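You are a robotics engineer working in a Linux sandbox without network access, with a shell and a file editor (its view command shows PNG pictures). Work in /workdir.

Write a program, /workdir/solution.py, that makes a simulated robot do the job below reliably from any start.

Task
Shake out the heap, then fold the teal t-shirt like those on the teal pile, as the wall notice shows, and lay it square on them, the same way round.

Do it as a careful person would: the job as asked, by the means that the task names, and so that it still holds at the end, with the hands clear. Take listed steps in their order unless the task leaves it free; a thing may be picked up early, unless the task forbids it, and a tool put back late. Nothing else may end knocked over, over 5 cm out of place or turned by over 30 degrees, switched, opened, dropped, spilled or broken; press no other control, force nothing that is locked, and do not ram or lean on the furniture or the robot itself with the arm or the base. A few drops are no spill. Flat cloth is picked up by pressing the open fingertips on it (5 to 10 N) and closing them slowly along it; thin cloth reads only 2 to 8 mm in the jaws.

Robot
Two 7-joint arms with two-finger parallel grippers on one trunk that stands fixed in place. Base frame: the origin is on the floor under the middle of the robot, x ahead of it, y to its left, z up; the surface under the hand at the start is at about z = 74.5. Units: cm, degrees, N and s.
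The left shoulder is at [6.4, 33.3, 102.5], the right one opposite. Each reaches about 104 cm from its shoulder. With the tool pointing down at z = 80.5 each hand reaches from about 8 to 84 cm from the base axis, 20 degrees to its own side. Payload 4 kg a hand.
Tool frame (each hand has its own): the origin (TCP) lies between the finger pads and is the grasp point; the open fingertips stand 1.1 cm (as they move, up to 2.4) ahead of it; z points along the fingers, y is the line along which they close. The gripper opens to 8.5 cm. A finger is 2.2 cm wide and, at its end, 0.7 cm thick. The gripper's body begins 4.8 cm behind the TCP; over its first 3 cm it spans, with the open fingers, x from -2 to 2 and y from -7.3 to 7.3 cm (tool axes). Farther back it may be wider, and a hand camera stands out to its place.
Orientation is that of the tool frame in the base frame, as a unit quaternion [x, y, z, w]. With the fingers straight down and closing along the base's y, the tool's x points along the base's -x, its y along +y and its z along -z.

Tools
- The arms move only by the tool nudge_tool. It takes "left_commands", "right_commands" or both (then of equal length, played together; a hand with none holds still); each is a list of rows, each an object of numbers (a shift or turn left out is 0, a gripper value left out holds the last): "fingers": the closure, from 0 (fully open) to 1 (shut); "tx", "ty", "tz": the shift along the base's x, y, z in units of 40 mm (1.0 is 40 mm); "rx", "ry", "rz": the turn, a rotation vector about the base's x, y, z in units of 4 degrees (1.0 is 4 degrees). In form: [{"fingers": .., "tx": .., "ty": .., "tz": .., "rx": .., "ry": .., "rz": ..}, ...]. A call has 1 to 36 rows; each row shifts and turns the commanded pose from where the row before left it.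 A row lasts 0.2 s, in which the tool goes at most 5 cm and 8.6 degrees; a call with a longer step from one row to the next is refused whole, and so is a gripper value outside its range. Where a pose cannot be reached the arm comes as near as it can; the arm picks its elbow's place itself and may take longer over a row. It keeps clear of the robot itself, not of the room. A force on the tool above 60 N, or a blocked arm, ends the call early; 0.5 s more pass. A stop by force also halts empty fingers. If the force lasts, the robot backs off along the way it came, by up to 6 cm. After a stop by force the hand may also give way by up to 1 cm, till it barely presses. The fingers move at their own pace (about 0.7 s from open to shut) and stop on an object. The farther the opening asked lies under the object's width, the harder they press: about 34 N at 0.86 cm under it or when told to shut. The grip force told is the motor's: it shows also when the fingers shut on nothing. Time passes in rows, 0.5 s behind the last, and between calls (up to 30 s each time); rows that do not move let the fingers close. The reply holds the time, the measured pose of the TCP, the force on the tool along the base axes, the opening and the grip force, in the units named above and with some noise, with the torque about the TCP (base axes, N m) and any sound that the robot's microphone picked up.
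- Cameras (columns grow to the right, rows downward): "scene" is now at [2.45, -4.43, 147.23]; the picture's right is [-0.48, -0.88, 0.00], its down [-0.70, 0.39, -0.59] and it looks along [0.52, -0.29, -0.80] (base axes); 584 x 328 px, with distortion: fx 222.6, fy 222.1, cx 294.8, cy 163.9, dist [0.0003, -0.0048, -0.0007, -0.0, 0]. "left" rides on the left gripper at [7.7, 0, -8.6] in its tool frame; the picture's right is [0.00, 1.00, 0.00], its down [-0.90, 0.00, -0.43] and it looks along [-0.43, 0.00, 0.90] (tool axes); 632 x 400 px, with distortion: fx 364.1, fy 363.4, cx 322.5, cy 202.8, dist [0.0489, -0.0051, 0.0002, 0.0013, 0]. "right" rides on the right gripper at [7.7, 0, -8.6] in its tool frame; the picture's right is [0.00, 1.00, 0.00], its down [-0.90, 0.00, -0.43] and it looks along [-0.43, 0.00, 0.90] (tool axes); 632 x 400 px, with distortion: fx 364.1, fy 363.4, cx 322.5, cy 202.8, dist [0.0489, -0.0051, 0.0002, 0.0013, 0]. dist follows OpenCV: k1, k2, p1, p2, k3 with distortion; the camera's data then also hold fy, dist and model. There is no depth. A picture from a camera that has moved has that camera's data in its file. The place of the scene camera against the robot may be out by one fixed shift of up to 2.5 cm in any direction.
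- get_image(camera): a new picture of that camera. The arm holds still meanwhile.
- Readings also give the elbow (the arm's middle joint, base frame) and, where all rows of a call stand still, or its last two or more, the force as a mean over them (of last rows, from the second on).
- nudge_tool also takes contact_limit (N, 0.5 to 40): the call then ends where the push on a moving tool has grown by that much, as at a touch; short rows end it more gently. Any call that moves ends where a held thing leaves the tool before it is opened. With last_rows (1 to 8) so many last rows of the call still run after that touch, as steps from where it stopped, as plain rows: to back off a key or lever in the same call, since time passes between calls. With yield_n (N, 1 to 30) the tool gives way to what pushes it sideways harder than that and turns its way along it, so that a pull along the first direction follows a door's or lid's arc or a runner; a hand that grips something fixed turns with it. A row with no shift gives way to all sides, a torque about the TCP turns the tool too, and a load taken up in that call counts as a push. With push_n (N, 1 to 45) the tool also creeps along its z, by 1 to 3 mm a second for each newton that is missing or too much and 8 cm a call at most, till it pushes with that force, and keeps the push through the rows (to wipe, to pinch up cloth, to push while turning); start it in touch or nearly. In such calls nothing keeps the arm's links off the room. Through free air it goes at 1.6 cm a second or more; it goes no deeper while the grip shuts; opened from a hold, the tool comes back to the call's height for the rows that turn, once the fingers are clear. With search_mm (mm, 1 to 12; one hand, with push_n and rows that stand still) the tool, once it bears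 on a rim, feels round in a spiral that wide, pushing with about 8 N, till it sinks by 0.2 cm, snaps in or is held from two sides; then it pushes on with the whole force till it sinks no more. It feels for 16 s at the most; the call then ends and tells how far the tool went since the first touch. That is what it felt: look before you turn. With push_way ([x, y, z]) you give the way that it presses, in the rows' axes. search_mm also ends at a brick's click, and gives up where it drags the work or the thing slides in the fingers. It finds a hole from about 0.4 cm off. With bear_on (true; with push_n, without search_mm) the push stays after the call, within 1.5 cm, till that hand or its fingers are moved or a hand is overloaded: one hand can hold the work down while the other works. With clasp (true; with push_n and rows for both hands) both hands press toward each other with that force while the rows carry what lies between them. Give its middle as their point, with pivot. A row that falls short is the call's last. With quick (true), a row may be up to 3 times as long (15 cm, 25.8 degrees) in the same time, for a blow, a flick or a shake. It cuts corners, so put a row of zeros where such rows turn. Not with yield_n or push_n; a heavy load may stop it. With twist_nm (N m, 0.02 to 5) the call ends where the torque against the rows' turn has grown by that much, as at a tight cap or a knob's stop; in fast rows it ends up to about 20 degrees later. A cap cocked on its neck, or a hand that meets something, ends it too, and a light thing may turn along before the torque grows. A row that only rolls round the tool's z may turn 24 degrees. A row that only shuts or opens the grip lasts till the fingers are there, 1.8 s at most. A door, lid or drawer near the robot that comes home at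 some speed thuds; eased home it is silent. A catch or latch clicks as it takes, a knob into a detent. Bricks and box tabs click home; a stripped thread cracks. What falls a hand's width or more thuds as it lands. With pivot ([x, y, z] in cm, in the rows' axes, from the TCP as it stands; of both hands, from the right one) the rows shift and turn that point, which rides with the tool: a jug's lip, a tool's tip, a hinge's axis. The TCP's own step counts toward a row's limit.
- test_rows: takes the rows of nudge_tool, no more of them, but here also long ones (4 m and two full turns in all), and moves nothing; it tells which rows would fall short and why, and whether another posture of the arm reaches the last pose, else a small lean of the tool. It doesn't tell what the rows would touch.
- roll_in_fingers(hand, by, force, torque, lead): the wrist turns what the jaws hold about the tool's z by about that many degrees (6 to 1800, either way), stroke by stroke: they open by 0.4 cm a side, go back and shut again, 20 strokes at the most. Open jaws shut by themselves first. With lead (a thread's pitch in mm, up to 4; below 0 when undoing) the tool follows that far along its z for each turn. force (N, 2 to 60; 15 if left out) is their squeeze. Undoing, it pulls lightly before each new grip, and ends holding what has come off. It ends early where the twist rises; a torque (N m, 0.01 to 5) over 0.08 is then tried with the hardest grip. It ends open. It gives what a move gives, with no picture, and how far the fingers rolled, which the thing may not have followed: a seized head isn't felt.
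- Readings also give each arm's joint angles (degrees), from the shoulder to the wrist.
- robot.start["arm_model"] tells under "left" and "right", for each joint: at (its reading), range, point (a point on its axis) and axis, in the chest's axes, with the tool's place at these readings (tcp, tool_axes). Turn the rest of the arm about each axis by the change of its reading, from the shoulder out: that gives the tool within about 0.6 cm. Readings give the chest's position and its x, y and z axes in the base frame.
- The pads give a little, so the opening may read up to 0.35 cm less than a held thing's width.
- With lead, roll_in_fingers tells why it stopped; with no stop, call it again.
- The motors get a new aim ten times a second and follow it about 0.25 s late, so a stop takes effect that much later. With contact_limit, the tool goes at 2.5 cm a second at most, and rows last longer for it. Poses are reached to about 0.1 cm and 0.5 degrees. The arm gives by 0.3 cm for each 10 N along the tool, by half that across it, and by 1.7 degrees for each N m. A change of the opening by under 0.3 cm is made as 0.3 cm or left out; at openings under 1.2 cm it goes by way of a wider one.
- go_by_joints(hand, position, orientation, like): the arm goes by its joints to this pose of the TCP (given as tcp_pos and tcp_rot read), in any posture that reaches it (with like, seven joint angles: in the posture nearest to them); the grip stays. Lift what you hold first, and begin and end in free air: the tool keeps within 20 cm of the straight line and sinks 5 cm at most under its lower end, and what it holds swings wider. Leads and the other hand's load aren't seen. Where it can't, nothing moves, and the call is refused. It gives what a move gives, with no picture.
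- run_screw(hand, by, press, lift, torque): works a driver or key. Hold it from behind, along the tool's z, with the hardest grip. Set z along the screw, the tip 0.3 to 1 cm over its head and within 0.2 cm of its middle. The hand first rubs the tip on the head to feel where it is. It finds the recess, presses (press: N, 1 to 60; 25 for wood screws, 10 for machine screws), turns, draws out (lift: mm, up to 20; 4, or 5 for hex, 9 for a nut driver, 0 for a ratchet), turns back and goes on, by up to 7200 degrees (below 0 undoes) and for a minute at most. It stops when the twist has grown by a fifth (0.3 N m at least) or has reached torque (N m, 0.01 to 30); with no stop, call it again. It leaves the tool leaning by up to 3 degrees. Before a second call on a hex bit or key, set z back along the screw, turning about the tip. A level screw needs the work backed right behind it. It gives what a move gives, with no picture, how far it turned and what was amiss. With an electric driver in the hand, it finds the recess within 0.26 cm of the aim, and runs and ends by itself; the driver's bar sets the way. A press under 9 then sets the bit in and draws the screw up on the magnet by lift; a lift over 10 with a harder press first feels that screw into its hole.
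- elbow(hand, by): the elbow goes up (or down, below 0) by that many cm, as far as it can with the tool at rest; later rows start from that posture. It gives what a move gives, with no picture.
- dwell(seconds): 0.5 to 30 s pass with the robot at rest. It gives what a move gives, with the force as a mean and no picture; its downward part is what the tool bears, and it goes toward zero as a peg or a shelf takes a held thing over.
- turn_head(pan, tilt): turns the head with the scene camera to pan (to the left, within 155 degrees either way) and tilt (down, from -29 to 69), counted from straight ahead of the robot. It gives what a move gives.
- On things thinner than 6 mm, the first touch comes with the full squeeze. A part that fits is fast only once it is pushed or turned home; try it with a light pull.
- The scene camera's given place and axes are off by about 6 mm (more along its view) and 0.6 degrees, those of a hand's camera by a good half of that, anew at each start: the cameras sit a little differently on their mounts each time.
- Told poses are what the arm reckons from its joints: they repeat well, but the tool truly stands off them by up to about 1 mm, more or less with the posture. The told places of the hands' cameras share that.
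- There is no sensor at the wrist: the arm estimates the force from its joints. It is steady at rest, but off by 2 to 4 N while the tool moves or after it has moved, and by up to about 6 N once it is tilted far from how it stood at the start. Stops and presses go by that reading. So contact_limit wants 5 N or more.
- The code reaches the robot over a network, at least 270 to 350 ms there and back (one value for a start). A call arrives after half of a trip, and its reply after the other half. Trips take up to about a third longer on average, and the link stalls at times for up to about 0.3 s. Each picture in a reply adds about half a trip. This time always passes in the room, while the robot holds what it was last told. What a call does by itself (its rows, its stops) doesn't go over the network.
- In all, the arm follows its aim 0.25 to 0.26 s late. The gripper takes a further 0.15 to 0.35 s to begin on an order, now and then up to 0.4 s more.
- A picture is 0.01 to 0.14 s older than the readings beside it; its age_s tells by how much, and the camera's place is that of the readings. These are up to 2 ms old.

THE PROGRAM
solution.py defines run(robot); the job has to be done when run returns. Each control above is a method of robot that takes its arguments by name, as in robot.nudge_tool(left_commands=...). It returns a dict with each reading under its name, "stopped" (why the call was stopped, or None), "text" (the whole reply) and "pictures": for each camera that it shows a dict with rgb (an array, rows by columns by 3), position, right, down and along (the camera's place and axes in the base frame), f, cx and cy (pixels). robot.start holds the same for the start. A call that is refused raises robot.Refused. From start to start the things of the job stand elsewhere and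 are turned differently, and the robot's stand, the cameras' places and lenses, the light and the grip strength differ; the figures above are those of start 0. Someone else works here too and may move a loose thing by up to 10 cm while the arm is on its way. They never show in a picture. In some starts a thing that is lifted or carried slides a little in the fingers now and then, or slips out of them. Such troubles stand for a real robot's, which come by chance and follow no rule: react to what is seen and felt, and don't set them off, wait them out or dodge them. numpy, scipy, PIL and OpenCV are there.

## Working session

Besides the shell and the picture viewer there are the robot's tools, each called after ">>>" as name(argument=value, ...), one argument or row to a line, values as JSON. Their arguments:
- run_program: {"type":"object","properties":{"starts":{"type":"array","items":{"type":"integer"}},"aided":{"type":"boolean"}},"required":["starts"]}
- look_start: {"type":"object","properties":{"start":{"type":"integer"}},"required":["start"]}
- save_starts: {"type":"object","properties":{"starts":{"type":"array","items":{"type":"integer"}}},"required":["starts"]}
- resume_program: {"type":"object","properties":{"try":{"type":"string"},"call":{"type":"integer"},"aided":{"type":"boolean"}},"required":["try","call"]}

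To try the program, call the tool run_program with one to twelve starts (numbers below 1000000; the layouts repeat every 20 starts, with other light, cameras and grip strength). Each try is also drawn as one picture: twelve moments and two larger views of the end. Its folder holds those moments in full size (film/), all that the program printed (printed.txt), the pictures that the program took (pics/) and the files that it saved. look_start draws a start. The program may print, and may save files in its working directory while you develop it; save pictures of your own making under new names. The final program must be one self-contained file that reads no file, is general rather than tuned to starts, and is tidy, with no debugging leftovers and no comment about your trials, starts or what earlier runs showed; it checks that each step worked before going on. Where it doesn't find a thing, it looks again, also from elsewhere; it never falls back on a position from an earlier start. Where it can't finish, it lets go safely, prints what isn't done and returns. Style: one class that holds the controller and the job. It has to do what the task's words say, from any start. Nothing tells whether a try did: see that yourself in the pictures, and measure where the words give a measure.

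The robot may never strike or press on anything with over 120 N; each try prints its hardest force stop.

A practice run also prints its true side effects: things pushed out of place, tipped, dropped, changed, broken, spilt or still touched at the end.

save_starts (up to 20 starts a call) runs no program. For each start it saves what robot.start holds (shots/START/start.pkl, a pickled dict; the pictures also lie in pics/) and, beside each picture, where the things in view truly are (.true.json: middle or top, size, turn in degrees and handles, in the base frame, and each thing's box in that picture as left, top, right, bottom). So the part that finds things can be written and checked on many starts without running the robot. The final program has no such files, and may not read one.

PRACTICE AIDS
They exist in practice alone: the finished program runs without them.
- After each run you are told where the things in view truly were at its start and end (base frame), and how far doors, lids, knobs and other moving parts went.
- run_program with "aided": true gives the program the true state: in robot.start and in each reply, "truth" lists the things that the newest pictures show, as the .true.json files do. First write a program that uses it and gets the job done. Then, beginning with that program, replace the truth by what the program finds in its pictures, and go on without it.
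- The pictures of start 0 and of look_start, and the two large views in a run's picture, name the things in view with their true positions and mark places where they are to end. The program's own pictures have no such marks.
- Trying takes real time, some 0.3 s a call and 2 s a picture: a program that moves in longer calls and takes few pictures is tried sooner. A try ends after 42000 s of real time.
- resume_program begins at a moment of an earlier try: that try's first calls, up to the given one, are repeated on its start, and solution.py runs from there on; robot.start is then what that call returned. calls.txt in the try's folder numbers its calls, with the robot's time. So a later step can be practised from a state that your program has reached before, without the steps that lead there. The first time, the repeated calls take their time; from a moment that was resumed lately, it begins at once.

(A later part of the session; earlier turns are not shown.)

```bash
cd /workdir/dev/src; cat a_base.py b_ctl.py c_grip.py
```

```text
"""Shake out the teal t-shirt, fold it as the wall notice shows and lay it on the pile.

Places are given in the table's frame: u runs to the right along the table, v away from the
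robot and z up from its top, in cm. A *frame* is (u, v, turn) of a thing lying on the table.
A *pose* of a hand is (u, v, z) of its shut fingertips, their lean from straight down toward
u and v, and the heading of the hand's camera, in degrees.

Only the right hand reaches the pile, and it takes two hands to lay the folded shirt down flat.
So the pile is slid to where both reach, and slid back with the shirt on it.
"""
import re
from types import SimpleNamespace

import cv2
import numpy as np
from scipy import ndimage
from scipy.spatial.transform import Rotation
from scipy.stats import siegelslopes

L, R = "left", "right"
AXES = np.array([[-1, -1, 0], [1, -1, 0], [0, 0, 2 ** .5]]) / 2 ** .5   # u, v, z in the base frame
ORIGIN = np.array([0, 0, 74.5])
NEAR_EDGE, BACK_EDGE = 48.6, 120.5
SHOULDER = {L: AXES @ ([6.4, 33.3, 102.5] - ORIGIN), R: AXES @ ([6.4, -33.3, 102.5] - ORIGIN)}
UPPER_ARM, FOREARM, HAND, FINGERTIP = 42.08, 31.44, 33.35, 2.4
ELBOW_ROLL = {L: -8, R: -18}            # the third joint's angle in the posture that the arms keep
OPEN, EMPTY = 8.5, 0.1                  # openings: widest, and less than any cloth reads

PARKED = np.array([-28, 38, 16, 1, 15, 85])      # the left hand's pose when it is not needed

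# One half of the flat shirt, from the middle of its hem, and the size of a folded one.
HEM, PIT, CUFF, TIP = (25, 0), (25.3, 40), (30, 38.8), (37, 50.5)
SLEEVE_TOP, SHOULDER_END, NECK, NAPE = (30, 56.3), (20.5, 61.2), (7.4, 65.8), (2.5, 64.1)
WIDTH, LENGTH, PILE_TOP = 28.6, 36.5, 3.9
HALF = np.array([WIDTH, LENGTH]) / 2
STRIP = np.array([24.8, 28.2])          # the widths at hem and shoulders with the sides in
LEFT_PART = np.array([11.8, 12.5])      # how much of that lies left of the shirt's middle; turning over evens it out

OPENED = np.array([-3, 53, -6])         # the frame in which the shirt is laid out to be looked over
LAID = np.array([-16, 53, -1])          # the frame in which it is laid out for folding
PACKAGE = np.array([-22.5, 72.5, 9])    # the frame from which the folded shirt is turned over
ATTEMPTS, LAYS, PATIENCE = 16, 3, 650   # no new attempt is begun after PATIENCE seconds

# The map that pictures are drawn onto.
PIXELS = 4.0
MAP_U, MAP_V = np.meshgrid(np.arange(-66, 104, 1 / PIXELS), np.arange(36, 121, 1 / PIXELS))
MAP_CORNER = np.array([MAP_U[0, 0], MAP_V[0, 0]])


def unit(azimuth):
    angle = np.radians(azimuth)
    return np.stack([np.cos(angle), np.sin(angle)], -1)


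def bearing(way):
    return np.degrees(np.arctan2(way[..., 1], way[..., 0]))


def place(frame, points):
    """Where points given in a frame (or in each of many frames) lie on the table."""
    frame, points = np.asarray(frame, float), np.asarray(points, float)
    if frame.ndim > 1 and points.ndim > 1:
        frame = frame[:, None]
    turn = frame[..., 2]
    return frame[..., :2] + points[..., :1] * unit(turn) + points[..., 1:] * unit(turn + 90)


def within(frame, points):
    """Points on the table, as seen from a frame."""
    return place([0, 0, -frame[2]], np.asarray(points) - frame[:2])


def outline(corners, side=1, step=1.0):
    """Evenly spaced points and their outward normals along an anticlockwise polyline."""
    corners = np.array(corners, float)
    run = np.r_[0, np.cumsum(np.linalg.norm(np.diff(corners, axis=0), axis=1))]
    marks = np.arange(step / 2, run[-1], step)
    points = np.stack([np.interp(marks, run, corners[:, k]) for k in (0, 1)], 1)
    normals = unit(bearing(np.gradient(points, axis=0)) - 90)
    return np.stack([points, normals]) * [side, 1]


# ---------------------------------------------------------------- poses of the hands

def pose(at, height, azimuth=90.0, tilt=0.0, heading=None):
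    """Fingertips over `at`, leaning by `tilt` toward `azimuth`."""
    return np.r_[at[:2], height, tilt * unit(azimuth), azimuth if heading is None else heading]


def shifted(p, way=(0, 0), up=0.0):
    return p + np.r_[way, up, 0, 0, 0]


def attitude(p):
    """The tool's axes (as columns) in the table's frame."""
    p = np.asarray(p)
    lean = Rotation.from_rotvec(np.radians(np.stack([p[..., 4], -p[..., 3], 0 * p[..., 3]], -1)))
    down = Rotation.from_euler("xz", np.stack([0 * p[..., 5] + 180, p[..., 5]], -1), degrees=True)
    return (lean * down).as_matrix()


def pose_from(tips, axes, near):
    """The pose of these tool axes, with its heading unwound to lie near `near`."""
    lean = np.degrees(np.arccos(np.clip(-axes[2, 2], -1, 1))) * unit(bearing(axes[:, 2]))
    heading = -bearing((attitude(np.r_[tips, lean, 0]).T @ axes)[:, 0])
    return np.r_[tips, lean, (heading - near + 180) % 360 - 180 + near]


def pointing(lean):
    tilt = np.radians(np.linalg.norm(lean, axis=-1, keepdims=True))
    return np.concatenate([np.sin(tilt) * unit(bearing(lean)), -np.cos(tilt)], -1)


def strain(hand, tips, way):
    """How far the elbow and the wrist go beyond their easy range with the fingers along `way`."""
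    wrist = np.asarray(tips) - HAND * way - SHOULDER[hand]
    out = np.hypot(wrist[..., 0], wrist[..., 1])
    span = np.hypot(out, wrist[..., 2])
    elbow = np.arccos(np.clip((span ** 2 - UPPER_ARM ** 2 - FOREARM ** 2) / (2 * UPPER_ARM * FOREARM), -1, 1))
    slope = np.arctan2(out, wrist[..., 2]) + elbow \
        - np.arctan2(FOREARM * np.sin(elbow), UPPER_ARM + FOREARM * np.cos(elbow))
    outward = (way[..., :2] * wrist[..., :2]).sum(-1) / out
    bend = np.degrees(np.arccos(np.clip(np.sin(slope) * outward + np.cos(slope) * way[..., 2], -1, 1)))
    bend *= np.sign(np.cos(slope) * outward - np.sin(slope) * way[..., 2])
    excess = [20 * (span - 71.2), 6 * (np.degrees(elbow) - 141), 3 * (10 - bend), 3 * (bend - 105), 3 * (12 - out)]
    return np.maximum(excess, 0).sum(0)


def eased(hand, p):
    """The pose, leaning more or less where the arm needs it."""
    way = p[3:5] + 8 * unit(bearing(p[:2] - SHOULDER[hand][:2]))
    more = np.arange(-60, 100, .5)
    leans = p[3:5] + more[:, None] * unit(bearing(way))
    return np.r_[p[:3], leans[np.argmin(np.abs(more) + strain(hand, p[:3], pointing(leans)))], p[5]]


def fingertip_retreat(gap):
    """How far open fingertips stand behind shut ones."""
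    return 1.3 * (gap / OPEN) ** 2.6


def stance(hand, at, closing, gap, height=0.0, scoop=0.0, pitch=0.0, heading=None, firm=False):
    """A reachable pose whose lower fingertip rests at `height`, the jaws' middle over `at`.

    The jaws close along azimuth `closing` (if `firm`, exactly; else the tips are kept level
    instead). They lean by `scoop` that way, and by about `pitch` toward the camera's heading.
    """
    wanted = bearing(at - SHOULDER[hand][:2]) if heading is None else heading
    square = closing + 90 + 180 * np.round((wanted - closing - 90) / 180)
    swing, bank = ([0.], np.arange(-10, 11, 2.)) if firm else (np.arange(-60, 61, 2.), [0.])
    swing, bank, nod = (g.ravel() for g in np.meshgrid(swing, bank, np.arange(-30, 66, 1.)))
    sideways = (bank + scoop) * np.sign(unit(closing) @ unit(square + 90))
    axes = Rotation.from_euler("yxz", np.c_[nod, 180 + sideways, square + swing], degrees=True).as_matrix()
    cost = np.abs(swing) + 1.5 * np.abs(bank) + .7 * np.abs(nod - pitch)
    axes = axes[np.argmin(cost + strain(hand, np.r_[at, height + 1], axes[:, :, 2]))]
    tips = np.r_[at, height] + fingertip_retreat(gap) * axes[:, 2]
    tips[:2] += .8 * np.clip(4 * axes[2, 0], -1, 1) * axes[:2, 0]
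    tips[2] += 1.1 * abs(axes[2, 0]) + (gap / 2 + .7) * abs(axes[2, 1])
    return pose_from(tips, axes, square)


def abreast(near, far, span):
    """The far hand's poses, each moved along v until it is `span` from the near hand's."""
    near, far = np.array(near), np.array(far)
    far[:, 1] = near[:, 1] + np.sqrt(span ** 2 - (far[:, 0] - near[:, 0]) ** 2 - (far[:, 2] - near[:, 2]) ** 2)
    return {L: near, R: far}


def arc(start, end, rise):
    """Waypoints that carry a held edge over from one pose to another."""
    shape = (.1, .4), (.4, 1), (.6, 1), (.88, .5), (1, 0)
    return [shifted(start + (end - start) * share, up=rise * part) for share, part in shape]


# ---------------------------------------------------------------- pictures

def project(picture, points):
    """Pixel places of points given in the table's frame."""
    camera = np.array([picture[k] for k in ("right", "down", "along")], float)
    seen = (points @ AXES + ORIGIN - np.array(picture["position"], float)) @ camera.T
    x, y = (seen[..., k] / np.maximum(seen[..., 2], 1e-3) for k in (0, 1))
    k1, k2, p1, p2, k3 = picture["dist"]
    r2 = np.minimum(x * x + y * y, 4)
    radial = 1 + k1 * r2 + k2 * r2 ** 2 + k3 * r2 ** 3
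    return np.float32([picture["f"] * (x * radial + 2 * p1 * x * y + p2 * (r2 + 2 * x * x)) + picture["cx"],
                       picture["fy"] * (y * radial + p1 * (r2 + 2 * y * y) + 2 * p2 * x * y) + picture["cy"]])


def blurred(image, sigma):
    return cv2.GaussianBlur(image.astype(np.float32), (0, 0), sigma)


def unhidden(picture, gap):
    """The pixels of a hand's camera that its own fingers leave free."""
    free = np.ones(picture["rgb"].shape[:2], np.float32)
    tip = FINGERTIP + .1 - fingertip_retreat(gap)
    profile = (-.15, tip), (1.2, tip), (-.15, -3), (2.2, -1.5), (4.5, -5)
    for side in (-1, 1):
        finger = np.array([[x, side * (gap / 2 + y), z] for x in (-1.3, 1.3) for y, z in profile])
        seen = (finger - [7.7, 0, -8.6]) @ np.array([[0, 1, 0], [-.9, 0, -.43], [-.43, 0, .9]]).T
        pixels = seen[:, :2] / seen[:, 2:] * picture["f"] + [picture["cx"], picture["cy"]]
        cv2.fillConvexPoly(free, cv2.convexHull(pixels.astype(np.int32)), 0)
    free[:3] = 0
    return cv2.erode(free, np.ones((9, 9)))


def top_view(picture, gap, height):
    """A hand's picture on the map, for things at this height: what is seen, and what is teal."""
    cols, rows = project(picture, np.dstack([MAP_U, MAP_V, 0 * MAP_U + height]))
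    rgb = cv2.remap(blurred(picture["rgb"], .7), cols, rows, cv2.INTER_LINEAR)
    seen = cv2.remap(unhidden(picture, gap), cols, rows, cv2.INTER_LINEAR) > .99
    hue = np.log((rgb[..., 1] + rgb[..., 2]) / 2 + 6) - np.log(rgb[..., 0] + 6)
    on_table = seen & (MAP_V > NEAR_EDGE + 1.5)
    table_hue = min(np.percentile(hue[on_table], 20), .2) if on_table.any() else 0
    teal = ndimage.binary_opening(seen & (hue > table_hue + .2))
    foot = AXES @ (picture["position"] - ORIGIN)
    slant = np.where(seen, np.hypot(MAP_U - foot[0], MAP_V - foot[1]) / foot[2], np.inf)
    return SimpleNamespace(rgb=rgb, seen=seen, teal=teal, slant=slant)


def merged(views):
    """One map from several, each place taken from the view that looks down on it most steeply."""
    best = np.argmin([view.slant for view in views], axis=0)
    rows, cols = np.indices(best.shape)
    return SimpleNamespace(**{name: np.array([vars(view)[name] for view in views])[best, rows, cols]
                              for name in vars(views[0])})


def patch(view, near, least=40):
    """The patch of cloth nearest to a place, with its rim and the distance from that; or None."""
    away, nearest = ndimage.distance_transform_edt(~view.seen, return_indices=True)
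    labels, _ = ndimage.label(ndimage.binary_fill_holes(view.teal[tuple(nearest)] & (away < 6 * PIXELS)))
    large = np.bincount(labels[view.seen], minlength=labels.max() + 1) > least * PIXELS ** 2
    large[0] = False
    if not large.any():
        return None
    off = np.where(large[labels], np.hypot(MAP_U - near[0], MAP_V - near[1]), np.inf)
    mask = labels == labels.flat[np.argmin(off)]
    outside = ndimage.distance_transform_edt(~mask) - ndimage.distance_transform_edt(mask) + mask - .5
    outside = ndimage.gaussian_filter(outside / PIXELS, 1)
    rim = max(cv2.findContours(mask.astype(np.uint8), cv2.RETR_EXTERNAL, cv2.CHAIN_APPROX_NONE)[0], key=len)
    rim = outline(rim[::-1, 0] / PIXELS + MAP_CORNER, step=.5)[0]
    ink = mask & view.seen & ~view.teal
    return SimpleNamespace(
        mask=mask, seen=view.seen.astype(np.float32), outside=outside, slope=np.gradient(outside, 1 / PIXELS)[::-1],
        rim=rim, points=np.c_[MAP_U[mask], MAP_V[mask]], ink=np.c_[MAP_U[ink], MAP_V[ink]],
        printed=ink.sum() / PIXELS ** 2)


def sample(field, points):
    cells = (np.asarray(points) - MAP_CORNER) * PIXELS
    return ndimage.map_coordinates(field, [cells[..., 1], cells[..., 0]], order=1, mode="nearest")


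def fit(cloth, shape, guesses, tolerance=.8, scales=(4, 3, 2, 2, 1.5, 1, 1, .8, .8, .8)):
    """The frame in which an outline best follows the patch's rim, and the share of it that does."""
    frames = np.atleast_2d(np.array(guesses, float))
    for scale in (*scales, None):
        points = place(frames, shape[0])
        miss, seen = sample(cloth.outside, points), sample(cloth.seen, points) > .9
        slope = np.stack([sample(s, points) for s in cloth.slope], -1)
        alike = seen & ((slope * place(frames * [0, 0, 1], shape[1])).sum(-1) > .3)
        if scale:
            arm = points - frames[:, None, :2]
            rate = np.dstack([slope, np.radians(slope[..., 1] * arm[..., 0] - slope[..., 0] * arm[..., 1])])
            weight = alike / (1 + (miss / scale) ** 2) ** 2
            normal = np.einsum("gp,gpi,gpj->gij", weight, rate, rate) + np.diag([.2, .2, .02])
            pull = np.einsum("gp,gpi,gp->gi", weight, rate, miss)
            frames = frames - np.linalg.solve(normal, pull[..., None])[..., 0]
    share = (alike * np.exp(-(miss / tolerance) ** 2 / 2)).sum(1) / np.maximum(seen.sum(1), .7 * seen.shape[1])
    return frames[np.argmax(share)], share.max()


def edge_along(cloth, start, azimuth, reach):
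    """Where a line from inside the patch leaves it, if that is in view; else None."""
    line = start + np.arange(0, reach, .05)[:, None] * unit(azimuth)
    beyond = np.nonzero(sample(cloth.outside, line) > 0)[0]
    if len(beyond) and beyond[0] and sample(cloth.seen, line[beyond[:1]])[0] > .9:
        return line[beyond[0]]
    return None


def fold_line(cloth, frame, side, stations):
    """The frame along a long edge of the patch, and how far anything sticks out beyond it."""
    edge = [edge_along(cloth, place(frame, [0, y]), frame[2] + 90 - 90 * side, 45) for y in stations]
    edge = [point for point in edge if point is not None]
    if len(edge) < len(stations) / 2:
        raise RuntimeError("the shirt's edge is not in view")
    across, along = within(frame, edge).T
    slope, offset = siegelslopes(across, along)
    line = np.r_[place(frame, [offset, 0]), frame[2] - np.degrees(np.arctan(slope))]
    return line, np.max(side * within(line, edge)[:, 0])


def grain(picture):
    """The fine pattern of the cloth in a hand's picture, with bold edges toned down."""
    shade = np.log(picture["rgb"].astype(np.float32).sum(2) + 10)
    fine = blurred(shade, .7) - blurred(shade, 3)
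    return unhidden(picture, OPEN) * fine / np.sqrt(blurred(fine ** 2, 2) + 1e-6)


def relief(pictures, frame):
    """Places on the pile, in its frame, and how high the cloth stands above it there.

    The height is the one at which the grain of the cloth agrees best between the pictures.
    """
    places = np.dstack(np.meshgrid(*(np.arange(-half, half, .2) for half in HALF - (1, 2.7))))
    on_table, heights = place(frame, places), np.arange(-1, 7, .15)
    grains = [grain(picture) for picture in pictures]
    agreement = []
    for height in PILE_TOP + heights:
        points = np.dstack([on_table, np.full(places.shape[:2], height)])
        seen = [cv2.remap(pattern, *project(picture, points), cv2.INTER_LINEAR)
                for picture, pattern in zip(pictures, grains)]
        agreement.append(sum(seen[i] * seen[j] for i in range(len(seen)) for j in range(i)))
    best = ndimage.gaussian_filter(np.array(agreement), (1, 5, 5)).argmax(0)
    return places, blurred(ndimage.median_filter(heights[best], 9), 2)


def humps(places, heights):
    """The tops of the humps that stand out of a relief, the highest first."""
    tops = (heights == ndimage.maximum_filter(heights, 25)) & (heights > np.median(heights) + 1.4)
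    spots = []
    for spot in places[tops][np.argsort(-heights[tops])]:
        if all(np.linalg.norm(spot - other) > 3 for other in spots):
            spots.append(spot)
    return spots[:5]


def protrusion(cloth, near=None):
    """The end of the lobe that sticks out most from a heap (near a place), and where it points."""
    depth = -cloth.outside
    radius = min(7, depth.max() - 1)
    beyond = ndimage.distance_transform_edt(depth < radius) / PIXELS
    rim = cloth.rim[(sample(cloth.seen, cloth.rim) > .9) & (cloth.rim[:, 1] > NEAR_EDGE + 2)]
    off = 0 if near is None else np.maximum(np.linalg.norm(rim - near, axis=1) - 8, 0)
    tip = rim[np.argmax(sample(beyond, rim) - off)]
    return tip, outward(cloth, tip)


def outward(cloth, tip):
    """The azimuth in which the patch points at a place on its rim."""
    return bearing(tip - cloth.points[np.linalg.norm(cloth.points - tip, axis=1) < 8].mean(0))


def around(frame, shift, turn):
    """Guesses near a frame, turned about the middle of the shirt's body."""
    middle = np.array([0, 35])
    return [np.r_[place(frame, middle) + [du, dv] - place([0, 0, frame[2] + dt], middle), frame[2] + dt]
            for du in (-shift, 0, shift) for dv in (-shift, 0, shift) for dt in (-turn, 0, turn)]


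def sleeve(side, cuff=(CUFF, TIP)):
    """The outline of one sleeve, on to beyond the neck."""
    beyond = np.array([NAPE, NECK, np.add(NECK, SHOULDER_END) / 2]) * [-1, 1]
    return outline([*cuff, SLEEVE_TOP, SHOULDER_END, NECK, NAPE, *beyond], side)


def flank(side):
    return outline([(10, 0), HEM, (PIT[0], PIT[1] - 5)], side)


def sleeve_top(frame, side):
    """The grip on the upper edge of a sleeve that lies in this frame."""
    return dict(at=place(frame, [29 * side, 53.3]), closing=frame[2] - 15 * side, gap=5.5, pitch=10)


def box(cloth):
    """The frame and the size of the upright rectangle that a folded shirt fills."""
    def spans(turn, share):
        return np.percentile(place([0, 0, -turn], cloth.rim), [share, 100 - share], axis=0)
    turn = min(np.arange(-40, 40, .5), key=lambda t: np.prod(np.diff(spans(t, 4), axis=0)))
    low, high = np.c_[spans(turn, 9)[:, 0], spans(turn, 1.5)[:, 1]]
    return np.r_[place([0, 0, turn], (low + high) / 2), turn], high - low


class ShirtFolder:
    """Drives the two arms and does the job. A step that goes wrong raises RuntimeError."""

    def __init__(self, robot):
        self.robot = robot
        self.reading = robot.start
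        self.poses = {}                 # where each hand will be once the queued rows have run
        self.rows = []                  # per row: hand -> (pose, opening or None)
        self.pile = None                # the pile's frame when last seen
        self.pile_shape = None          # its outline then, in that frame
        self.home = None                # the pile's own frame, while it stands elsewhere
        self.package = None             # the folded shirt's frame and size
        self.end = None                 # a place near which an end of the shirt was left
        self.stacked = False            # whether the shirt may lie on the pile
        for hand in (L, R):
            self.resync(hand)

    # ------------------------------------------------------------ moving

    def measured(self, hand):
        """The place of the hand's TCP and its axes, in the base frame."""
        axes = Rotation.from_quat(self.reading[hand + "_tcp_rot"]).as_matrix()
        return np.array(self.reading[hand + "_tcp_pos"]), axes

    def resync(self, hand):
        tcp, axes = self.measured(hand)
        tips = AXES @ (tcp + FINGERTIP * axes[:, 2] - ORIGIN)
        self.poses[hand] = pose_from(tips, AXES @ axes, self.poses[hand][5] if hand in self.poses else 90)

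    def gap(self, hand):
        return self.reading[hand + "_finger_gap"]

    def holds(self, hand):
        return EMPTY < self.gap(hand) < 1.4

    def go(self, paths, step=4.8, turn=8.0, gaps=None):
        """Queue a joint move of the hands through their waypoints (or to a single pose)."""
        paths = {hand: list(np.atleast_2d(path)) for hand, path in paths.items()}
        count = max(map(len, paths.values()))
        fine, effort = {}, 1e-9
        for hand, path in paths.items():
            path = [self.poses[hand]] * (count + 1 - len(path)) + path
            between = [eased(hand, p) for a, b in zip(path, path[1:]) for p in np.linspace(a, b, 17)[1:]]
            fine[hand] = np.array(path[:1] + between)
            axes = attitude(fine[hand])
            shifts = np.linalg.norm(np.diff(fine[hand][:, :3] - FINGERTIP * axes[:, :, 2], axis=0), axis=1)
            turns = np.degrees(Rotation.from_matrix(axes[1:] @ axes[:-1].transpose(0, 2, 1)).magnitude())
            effort = np.maximum(effort, np.maximum(shifts / step, turns / turn))
            self.poses[hand] = fine[hand][-1]
        run = np.r_[0, np.cumsum(effort)]
        for mark in np.linspace(0, run[-1], int(np.ceil(run[-1])) + 1)[1:]:
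            self.rows.append({hand: (np.array([np.interp(mark, run, column) for column in fine[hand].T]),
                                     (gaps or {}).get(hand)) for hand in paths})

    def creep(self, gaps, count, way=(0, 0), up=.05):
        """Queue rows that barely move, while the fingers go to these openings."""
        for _ in range(count):
            for hand in gaps:
                self.poses[hand] = shifted(self.poses[hand], way, up)
            self.rows.append({hand: (self.poses[hand], gap) for hand, gap in gaps.items()})

    def pause(self, hands, count):
        """Queue rows in which the hands rest and keep their grip."""
        self.creep(dict.fromkeys(hands), count)

    def commands(self, hand, rows, longest):
        tcp, axes = self.measured(hand)
        commands = []
        for row in rows:
            p, gap = row.get(hand, (None, None))
            shift = turn = np.zeros(3)
            if p is not None:
                aim = AXES.T @ attitude(p)
                shift = p[:3] @ AXES + ORIGIN - FINGERTIP * aim[:, 2] - tcp
                turn = Rotation.from_matrix(aim @ axes.T).as_rotvec(degrees=True)
                shift = shift * min(1, 4.98 * longest / (np.linalg.norm(shift) + 1e-9))
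                turn = turn * min(1, 8.55 * longest / (np.linalg.norm(turn) + 1e-9))
                tcp, axes = tcp + shift, Rotation.from_rotvec(turn, degrees=True).as_matrix() @ axes
            commands.append(dict(zip(("tx", "ty", "tz", "rx", "ry", "rz"), (np.r_[shift, turn] / 4).tolist())))
            if gap is not None:
                commands[-1]["fingers"] = float(np.clip(1 - gap / OPEN, 0, 1))
        return commands

    def play(self, closing=(), **options):
        """Run the queued rows, and check that the hands got there and kept what they held."""
        rows, self.rows = self.rows, []
        while rows:
            part = rows[:int(np.ceil(len(rows) / np.ceil(len(rows) / 36)))]
            hands = [hand for hand in (L, R) if any(hand in row for row in part)]
            self.reading = self.robot.nudge_tool(
                **{hand + "_commands": self.commands(hand, part, 3 if options.get("quick") else 1) for hand in hands},
                **options)
            stop, text = self.reading["stopped"], self.reading["text"]
            row = re.search(r"(?:stopped in|arm can:) row (\d+)", text)
            short = re.search(r"short by ([\d.]+) cm", text)
            empty = [hand for hand in (L, R) if self.gap(hand) < EMPTY and hand not in closing]
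            trouble = None
            if empty:
                trouble = f"the cloth slipped out of the {empty[0]} hand"
            elif "out of reach" in text:
                trouble = None if row and short and float(short.group(1)) < 2.5 else "a place is out of reach"
            elif stop and "contact_limit" not in options and not (row and "left the tool" in text):
                trouble = f"a move was stopped: {stop}"
            if trouble or "contact_limit" in options:
                for hand in (L, R):
                    self.resync(hand)
                if trouble:
                    raise RuntimeError(trouble)
                return
            rows = rows[max(1, int(row.group(1)) - (not short)) if row else len(part):]

    # ------------------------------------------------------------ looking

    def picture(self, hand):
        return self.robot.get_image(camera=hand)["pictures"][hand]

    def view(self, hand, height=.4):
        return top_view(self.picture(hand), self.gap(hand), height)

    def look(self, spots, height=.4, park=True):
        """Bring the right hand over these places, open, and return what its camera sees."""
        views = []
        for spot in np.atleast_2d(spots) - [0, 6]:
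            here = self.poses[R]
            azimuth = np.clip(bearing(spot - SHOULDER[R][:2]) + 5, 62, 95)
            paths = {R: [shifted(here, up=max(0, 14 - here[2])), pose(spot, 51, azimuth, 22, 90)]}
            if park and not np.allclose(self.poses[L], PARKED, atol=2):
                paths[L] = self.aside()
            self.go(paths, gaps={R: OPEN})
            self.play()
            views.append(self.view(R, height))
        for hand in (L, R) if park else (R,):
            self.straighten(hand)
        return merged(views)

    def straighten(self, hand):
        """Bring the elbow high and a little outward, out of the other arm's way."""
        like = np.array(self.reading[hand + "_joint angles"], float)
        roll = ELBOW_ROLL[hand]
        if abs(like[2] - roll) < (12 if hand == L else 20):
            return
        tips, bend = self.poses[hand], np.radians(like[3])
        wrist = (tips[:3] - HAND * pointing(tips[3:5]) - SHOULDER[hand]) @ AXES
        out = np.hypot(*wrist[:2])
        pitch = np.arctan2(out, wrist[2]) - np.arctan2(np.sin(bend), UPPER_ARM / FOREARM + np.cos(bend))
        swing = np.degrees(np.arctan2(FOREARM * np.sin(bend) * np.sin(np.radians(roll)), out))
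        like[[0, 1, 2, 4]] = bearing(wrist) * (1 if hand == R else -1) + swing, np.degrees(pitch), roll, -roll
        try:
            self.reading = self.robot.go_by_joints(
                hand=hand, position=list(self.reading[hand + "_tcp_pos"]),
                orientation=list(self.reading[hand + "_tcp_rot"]), like=like.tolist())
        except self.robot.Refused:
            self.reading = self.robot.elbow(hand=hand, by=20)

    def shirt_in(self, view, near):
        """The patch of cloth nearest to a place, leaving out the pile."""
        across, along = within(self.pile, np.dstack([MAP_U, MAP_V])).transpose(2, 0, 1)
        view.seen &= (across < -WIDTH / 2 - 2) | (across > WIDTH / 2 + 6) | (np.abs(along) > LENGTH / 2 + 4)
        cloth = patch(view, near)
        if cloth is None:
            raise RuntimeError("the shirt is not in view")
        return cloth

    # ------------------------------------------------------------ gripping

    def bear(self, hands, force, deeper=.4):
        """Lower or raise fingertips that touch until they press with about this force."""
        lowest = {hand: self.poses[hand][2] - deeper for hand in hands}
        for _ in range(5):
            lack = {hand: force - self.reading[hand + "_ft_force"][2] for hand in hands}
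            down = {hand: np.clip(newtons / 18, -1, self.poses[hand][2] - lowest[hand])
                    for hand, newtons in lack.items() if abs(newtons) > 5}
            moves = {hand: shifted(self.poses[hand], up=-by) for hand, by in down.items() if abs(by) > .1}
            if not moves:
                return
            self.go(moves)
            self.play()

    def pinch(self, grips, force=8.0, rise=2.0):
        """Press the open fingertips on the cloth and close them; try wider if they come up empty.

        `grips` holds the arguments of each hand's stance.
        """
        for wider in (0, 1.5, 3):
            opening = {hand: grip["gap"] + wider for hand, grip in grips.items()}
            spots = {hand: stance(hand, **{**grip, "gap": opening[hand]}) for hand, grip in grips.items()}
            if wider:
                self.creep(opening, 4)
            else:
                self.go({hand: shifted(p, up=8) for hand, p in spots.items()}, gaps=opening)
            self.go({hand: shifted(p, up=2) for hand, p in spots.items()})
            self.go({hand: shifted(p, up=-force / 25) for hand, p in spots.items()}, step=1.5)
            self.play()
            self.bear(spots, force)
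            self.creep(dict.fromkeys(spots, 0), round(1.5 + max(opening.values())), (.03, .03), .015)
            self.go({hand: shifted(self.poses[hand], up=rise + force / 25) for hand in spots})
            self.play(closing=spots)
            if max(map(self.gap, spots)) > .85:
                self.creep(dict.fromkeys(spots, 0), 2)
                self.play(closing=spots)
            grips = {hand: grip for hand, grip in grips.items() if not self.holds(hand)}
            if not grips:
                return
        raise RuntimeError("the fingers did not get hold of the cloth")

    def release(self, hands, azimuth, stroke=0.0, gap=2.2):
        """Queue: open a little, stroke the held edge out toward `azimuth`, and rise."""
        self.creep(dict.fromkeys(hands, gap), 4, .15 * unit(azimuth), .02)
        if stroke:
            self.go({hand: shifted(self.poses[hand], stroke * unit(azimuth)) for hand in hands}, step=2)
        self.go({hand: shifted(self.poses[hand], up=6) for hand in hands})

    def aside(self):
        """The left hand's way to its place off the table."""
        here = self.poses[L]
        return [np.r_[(here[:2] + PARKED[:2]) / 2, max(here[2], 15), (here[3:] + PARKED[3:]) / 2], PARKED]
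```

```bash
cd /workdir/dev/src; cat d1_open.py d2_fold.py
```

```text
    # ------------------------------------------------------------ shaking out

    def find_heap(self):
        """The shirt's patch, seen from right above, wherever it lies on the table."""
        for near in np.array([(-10, 75), (-35, 75), (20, 75), (-10, 102)], float):
            try:
                middle = self.shirt_in(self.look(near, 1.0), near).points.mean(0)
            except RuntimeError:
                continue
            u, v = np.clip(middle, (-25, 62), (30, 95))
            cloth = self.shirt_in(self.look((u, v), 1.0), middle)
            if sample(cloth.seen, cloth.rim).mean() < .9:
                cloth = self.shirt_in(self.look([(u, 64), (u, 96)], 1.0), middle)
            return cloth
        raise RuntimeError("the shirt is not on the table")

    def hang_and_shake(self):
        """Lift the heap by an end that sticks out, shake it, and lay it down full length."""
        tip, azimuth = protrusion(self.find_heap(), self.end)
        self.end = None
        self.pinch({R: dict(at=tip - 2.8 * unit(azimuth), closing=azimuth + 90, gap=6, height=.2)})
        top = pose((-36, 68), 80, 135, 80)
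        self.go({R: [shifted(self.poses[R], up=22), top]})
        self.play()
        for _ in range(3):
            self.go({R: shifted(top, (4, 0), -7)}, step=14, turn=24)
            self.pause([R], 1)
            self.go({R: top}, step=14, turn=24)
            self.pause([R], 1)
        self.play(quick=True)
        self.go({R: [pose((-2, 65), 46, 110, 40), pose((31, 64), 11, 80, 0)]})
        self.go({L: pose((-31, 52), 30, 90, 30)}, gaps={L: OPEN})
        self.play()

    def spread_by_the_ends(self):
        """Take the other end too, and lay the shirt down hanging between the hands."""
        cloth = self.shirt_in(self.view(L, 1.0), (-25, 64))
        tail = cloth.rim[np.argmin(cloth.rim[:, 0])]
        if np.linalg.norm(tail - self.poses[R][:2]) < 53:
            self.let_go()
            self.end = tail
            raise RuntimeError("the shirt was not held by an end")
        azimuth = outward(cloth, tail)
        self.pinch({L: dict(at=tail - 3 * unit(azimuth), closing=azimuth + 90, gap=6.5, height=.2)})
        span = np.linalg.norm(self.poses[R][:2] - self.poses[L][:2]) + 4
        right = np.sqrt(span ** 2 - 12 ** 2) - 34
        self.go({L: [pose((-32, 68), 22, 92, 50), pose((-34, 77), 51.5, 95, 88), pose((-34, 77), 43, 95, 80),
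                     pose((-34, 54), 12, 95, 30), pose((-34, 49), 4, 95, 20)],
                 R: [pose((right - 2, 78), 25, 90, 30), pose((right, 89), 53.5, 112, 70),
                     pose((right, 89), 45, 108, 60), pose((right, 63), 13, 80, 5), pose((right, 58), 5, 70, 0)]})
        self.release([R], -90, gap=5)

    def lay_by_a_side(self):
        """Take the sleeve that now lies free, and lay the shirt down to the right, collar away."""
        held, dropped = self.poses[L][:2], self.poses[R][:2]
        way, diagonal = bearing(dropped - held), bearing(np.add(TIP, HEM))
        cloth = self.shirt_in(self.look((-2, 78), park=False), (0, 70))
        fits = []
        for side, end in ((-1, HEM), (1, TIP)):         # the left hand has a corner of the hem, or a sleeve
            turn = way + side * (diagonal + 12)
            guess = np.r_[held - place([0, 0, turn], [2.5 - end[0], end[1]]), turn]
            fits.append(fit(cloth, sleeve(side), around(guess, 5, 12)))
        (frame, share), (mirrored, other_share) = fits
        if other_share > max(.5, share):
            self.let_go()
            self.end = place(mirrored, TIP)
            raise RuntimeError("the left hand has a sleeve, not the hem")
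        if share < .5 or frame[2] < -65:                # most likely it has a sleeve: begin again from that end
            self.end = np.array([-43, 62])
            self.go({L: pose(self.end, 4, 100, 20)})
            self.let_go()
            raise RuntimeError("no sleeve lies free beside the end that is held")
        self.pinch({R: sleeve_top(frame, -1)})
        self.lay_to_the_right(50.5)

    def draw_taut(self, near, far, widest):
        """Lift the held side to these poses and part the hands till it pulls. Returns their span."""
        slack = np.clip(widest - np.linalg.norm(self.poses[R][:3] - self.poses[L][:3]), 1, 10)
        for span in widest - np.arange(0, slack, 2.5)[::-1]:
            self.go(abreast([near], [far], span))
            self.play()
            tension = AXES[1] @ np.subtract(self.reading["left_ft_force"], self.reading["right_ft_force"]) / 2
            if tension > 6:
                return span - min((tension - 3) / 7, 5)
        return widest

    def lay_to_the_right(self, span):
        """Hang the shirt from the side that the hands hold, and lay it down with that side on the right."""
        span = self.draw_taut(pose((-28, 52), 24, 90, 35), pose((-20, 0), 30, 95, 50), span)
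        self.go(abreast([pose((-32, 45), 58, 92, 55)], [pose((-42, 0), 69.5, 122, 80)], span))
        self.pause((L, R), 2)
        self.go(abreast([pose((-29, 55), 45, 90, 45), pose((9, 55.5), 10, 60, 30, 70), pose((16, 55.5), 4, 52, 30, 65)],
                        [pose((-25, 0), 53, 110, 70), pose((20, 0), 11, 88, 28), pose((27, 0), 4, 84, 25)], span))
        self.release((L, R), 0, gap=4.5)

    # ------------------------------------------------------------ folding

    def find_side(self, side, guess):
        """One side of the open shirt: the frames of its body and its sleeve, and the corner of its hem."""
        spots = place(guess, [[14 * side, 8], [0, 38], [20 * side, 50]])
        cloth = self.shirt_in(self.look(np.maximum(spots, (-20, 60))), place(guess, [0, 35]))
        body, body_share = fit(cloth, flank(side), around(guess, 5, 8))
        arm, _ = fit(cloth, sleeve(side), around(body, 3, 8))
        _, arm_share = fit(cloth, sleeve(side, cuff=()), arm, scales=(1, 1))
        corner = edge_along(cloth, place(body, [17 * side, 2.5]), body[2] + 90 - 90 * side, 11)
        self.end = place(guess, [TIP[0] * side, TIP[1]])
        if body_share < .45 or arm_share < .55 or corner is None:
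            raise RuntimeError("the shirt does not lie open")
        return SimpleNamespace(side=side, cloth=cloth, body=body, arm=arm, corner=corner,
                               slack=within(arm, corner)[1] - 2.5, flat=body_share > .6 and arm_share > .78)

    def take_side(self, found, far=None):
        """Pinch a side at its hem and its sleeve. Returns how far apart the hands then hold it taut."""
        turn = found.body[2]
        near = dict(at=found.corner - 1.1 * found.side * unit(turn), closing=turn - 20 * (found.side > 0),
                    gap=4.5, pitch=10)
        far = far or sleeve_top(found.arm, found.side)
        self.pinch({L: near, R: far}, rise=1.5)
        return np.linalg.norm(far["at"] - near["at"]) + np.clip(found.slack, 0, 2.5) + .3

    def fold_sides(self):
        """Lay the shirt out until it lies flat and face down, and fold both sides in."""
        for _ in range(LAYS):
            found = self.find_side(-1, OPENED)
            if found.cloth.printed < 20:
                self.fold_left_side(found)
                found = self.find_side(1, LAID)
                if self.fold_right_side(found):
                    return
            self.lay_to_the_right(self.take_side(found))
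        raise RuntimeError("the shirt does not come to lie flat")

    def fold_left_side(self, found):
        """Lift the shirt by its left side, lay it out smooth, and fold that side in."""
        span = self.take_side(found)
        u, v = LAID[:2] + (0, 3.5)
        near = [pose((u + 5, v), 25, 80, 30), pose((u + 19, v), 52, 72, 50), pose((u + 30, v), 60, 60, 58),
                pose((u + 29.5, v), 46, 60, 52), pose((u - 8, v), 9, 85, 20), pose((u - 20, v), 3.5, 90, 20)]
        far = [pose((u - 1, 0), 29, 100, 45), pose((u + 22, 0), 61, 102, 65), pose((u + 40, 0), 68, 98, 70),
               pose((u + 27.5, 0), 53, 104, 58), pose((u - 10, 0), 14, 104, 45), pose((u - 21, 0), 6, 115, 52)]
        self.go(abreast(near, far, span))
        self.play()
        ends = abreast([pose((u - 2.5, v + .3), 2, 90, 15)], [pose((u + 2.4, 0), 2.8, 98, 40)], span - .3)
        self.go({hand: arc(self.poses[hand], ends[hand][0], rise) for hand, rise in ((L, 2), (R, 5))}, step=3.5)
        self.release((L, R), 0, stroke=4.5)

    def fold_right_side(self, found):
        """Fold the other side in, if it lies flat and the first fold is straight and well placed."""
        cloth, arm = found.cloth, found.arm
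        line, bulge = fold_line(cloth, found.body, -1, np.arange(4, 57, 2))
        halves = within(line, [found.body[:2], place(arm, [0, NAPE[1]])])[:, 0]
        tip = cloth.rim[np.argmin(np.linalg.norm(cloth.rim - place(arm, np.add(TIP, (4, 0))), axis=1))]
        tucked = TIP[0] - within(arm, tip)[0]
        astray = np.abs(halves - LEFT_PART).max()
        if not found.flat or bulge > 2 or astray > 3 or tucked > 6.5 or found.slack > 5.5:
            return False
        self.take_side(found, dict(at=tip - unit(line[2]), closing=line[2], gap=4.5, pitch=10))
        corner, tip = within(line, [found.corner, tip])
        rippled = np.clip(2 * PIT[0] - corner[0] - (LAID[0] + .85 - line[0]), 0, 4)    # hem that is not in view
        width = STRIP[1] + np.clip(halves[1] - LEFT_PART[1], -1.2, 1)
        ends = {L: [2 * STRIP[0] + 7.7 - corner[0] - 1.5 * rippled, corner[1] + 1.5],
                R: [2 * width + 3 - tip[0], tip[1]]}
        paths = {}
        for hand, height, rise in ((L, 2, 3), (R, 2.8, 8)):
            lean_u, lean_v, heading = self.poses[hand][3:]
            mirrored = np.r_[place(line, ends[hand]), height, -lean_u, lean_v, 180 - heading]
            paths[hand] = arc(self.poses[hand], mirrored, rise)
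        self.go(paths, step=3.5)
        self.release((L, R), line[2] + 180, stroke=4.5)
        return True

    def find_strip(self):
        """The shirt with its sides in: its patch, the frame along its left edge and the grips on its hem."""
        cloth = self.shirt_in(self.look(place(LAID, [[0, 50], [0, 30], [0, 10]]), .8), place(LAID, [0, 33]))
        frame, size = box(cloth)
        self.end = place(frame, size / 2)
        frame[:2] = place(frame, [0, -size[1] / 2])
        (left, right), bulges = zip(*(fold_line(cloth, frame, side, np.arange(4, 57, 2)) for side in (-1, 1)))
        widths = within(left, place(right, [[0, 4], [0, 56]]))[:, 0]
        if np.abs(widths - STRIP).max() > 3.5 or max(bulges) > 2.5 or abs(size[1] - NECK[1]) > 4:
            raise RuntimeError("the sides are not folded in neatly")
        hem, _ = fold_line(cloth, np.r_[place(left, [widths[0] / 2, 10]), left[2] - 90], 1, np.arange(-9, 9.1, 1.5))
        grips = {}
        for hand, side in ((L, -1), (R, 1)):
            edge = edge_along(cloth, place(hem, [-3, 0]), hem[2] + 90 * side, 20)
            if edge is None:
                raise RuntimeError("the hem is not in view")
            along = side * np.clip(side * within(hem, edge)[1] - 2.5, 8, 13)
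            edge = edge_along(cloth, place(hem, [-3, along]), hem[2], 6)
            at = place(hem, [np.clip(0 if edge is None else within(hem, edge)[0], -1, 1) - .6, along])
            grips[hand] = dict(at=at, closing=left[2] + 90, gap=4, scoop=6, firm=True, heading=180)
        return cloth, left, grips

    def fold_hem(self):
        """Draw the shirt nearer by its hem, see where the collar has come to, and lay the hem up."""
        cloth, left, grips = self.find_strip()
        rim = within(left, cloth.rim)
        rim, top = np.roll(rim, -np.argmin(rim[:, 1]), axis=0), rim[:, 1].max()
        shoulders = outline(rim[rim[:, 1] > top - 18])
        marks = {hand: within(left, grips[hand]["at"]) + (apart, 0) for hand, apart in ((L, -.3), (R, .3))}
        at_hem, at_chest = (rim[np.abs(rim[:, 1] - y) < .6, 0].min() for y in (marks[L][1] + 2.5, top - 10))
        inset = np.clip(2.7 + at_chest - at_hem, 0, 2.7)    # turning over shifts the hem to the left
        start = (grips[L]["at"][1] + grips[R]["at"][1]) / 2
        self.pinch(grips)
        self.go({hand: [pose(place(left, mark + (0, v - start)), height, 90, lean, self.poses[hand][5])
                        for v, height, lean in ((43, 9, 0), (29.5, 23, 0), (44, 25, 8), (52, 23, 20))]
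                 for hand, mark in marks.items()}, step=4)
        self.play()

        expected = np.r_[place(left, [0, 83.5 - left[1] - top]), left[2]]
        view = self.view(L, .8)
        view.seen &= MAP_V > 64
        cloth = self.shirt_in(view, place(expected, [WIDTH / 2, top - 6]))
        frame, share = fit(cloth, shoulders, around(expected, 3, 4))
        if share < .6:
            frame = expected
        fold = top - .75 - LENGTH
        self.go({hand: [pose(place(frame, [x + inset, 2 * fold - y - short]), height, 90, lean, self.poses[hand][5])
                        for short, height, lean in ((13.5, 16, 10), (2, 3, 0 if hand == L else -20))]
                 for hand, (x, y) in marks.items()}, step=4)
        self.release((L, R), frame[2] + 90, stroke=3.5)
```

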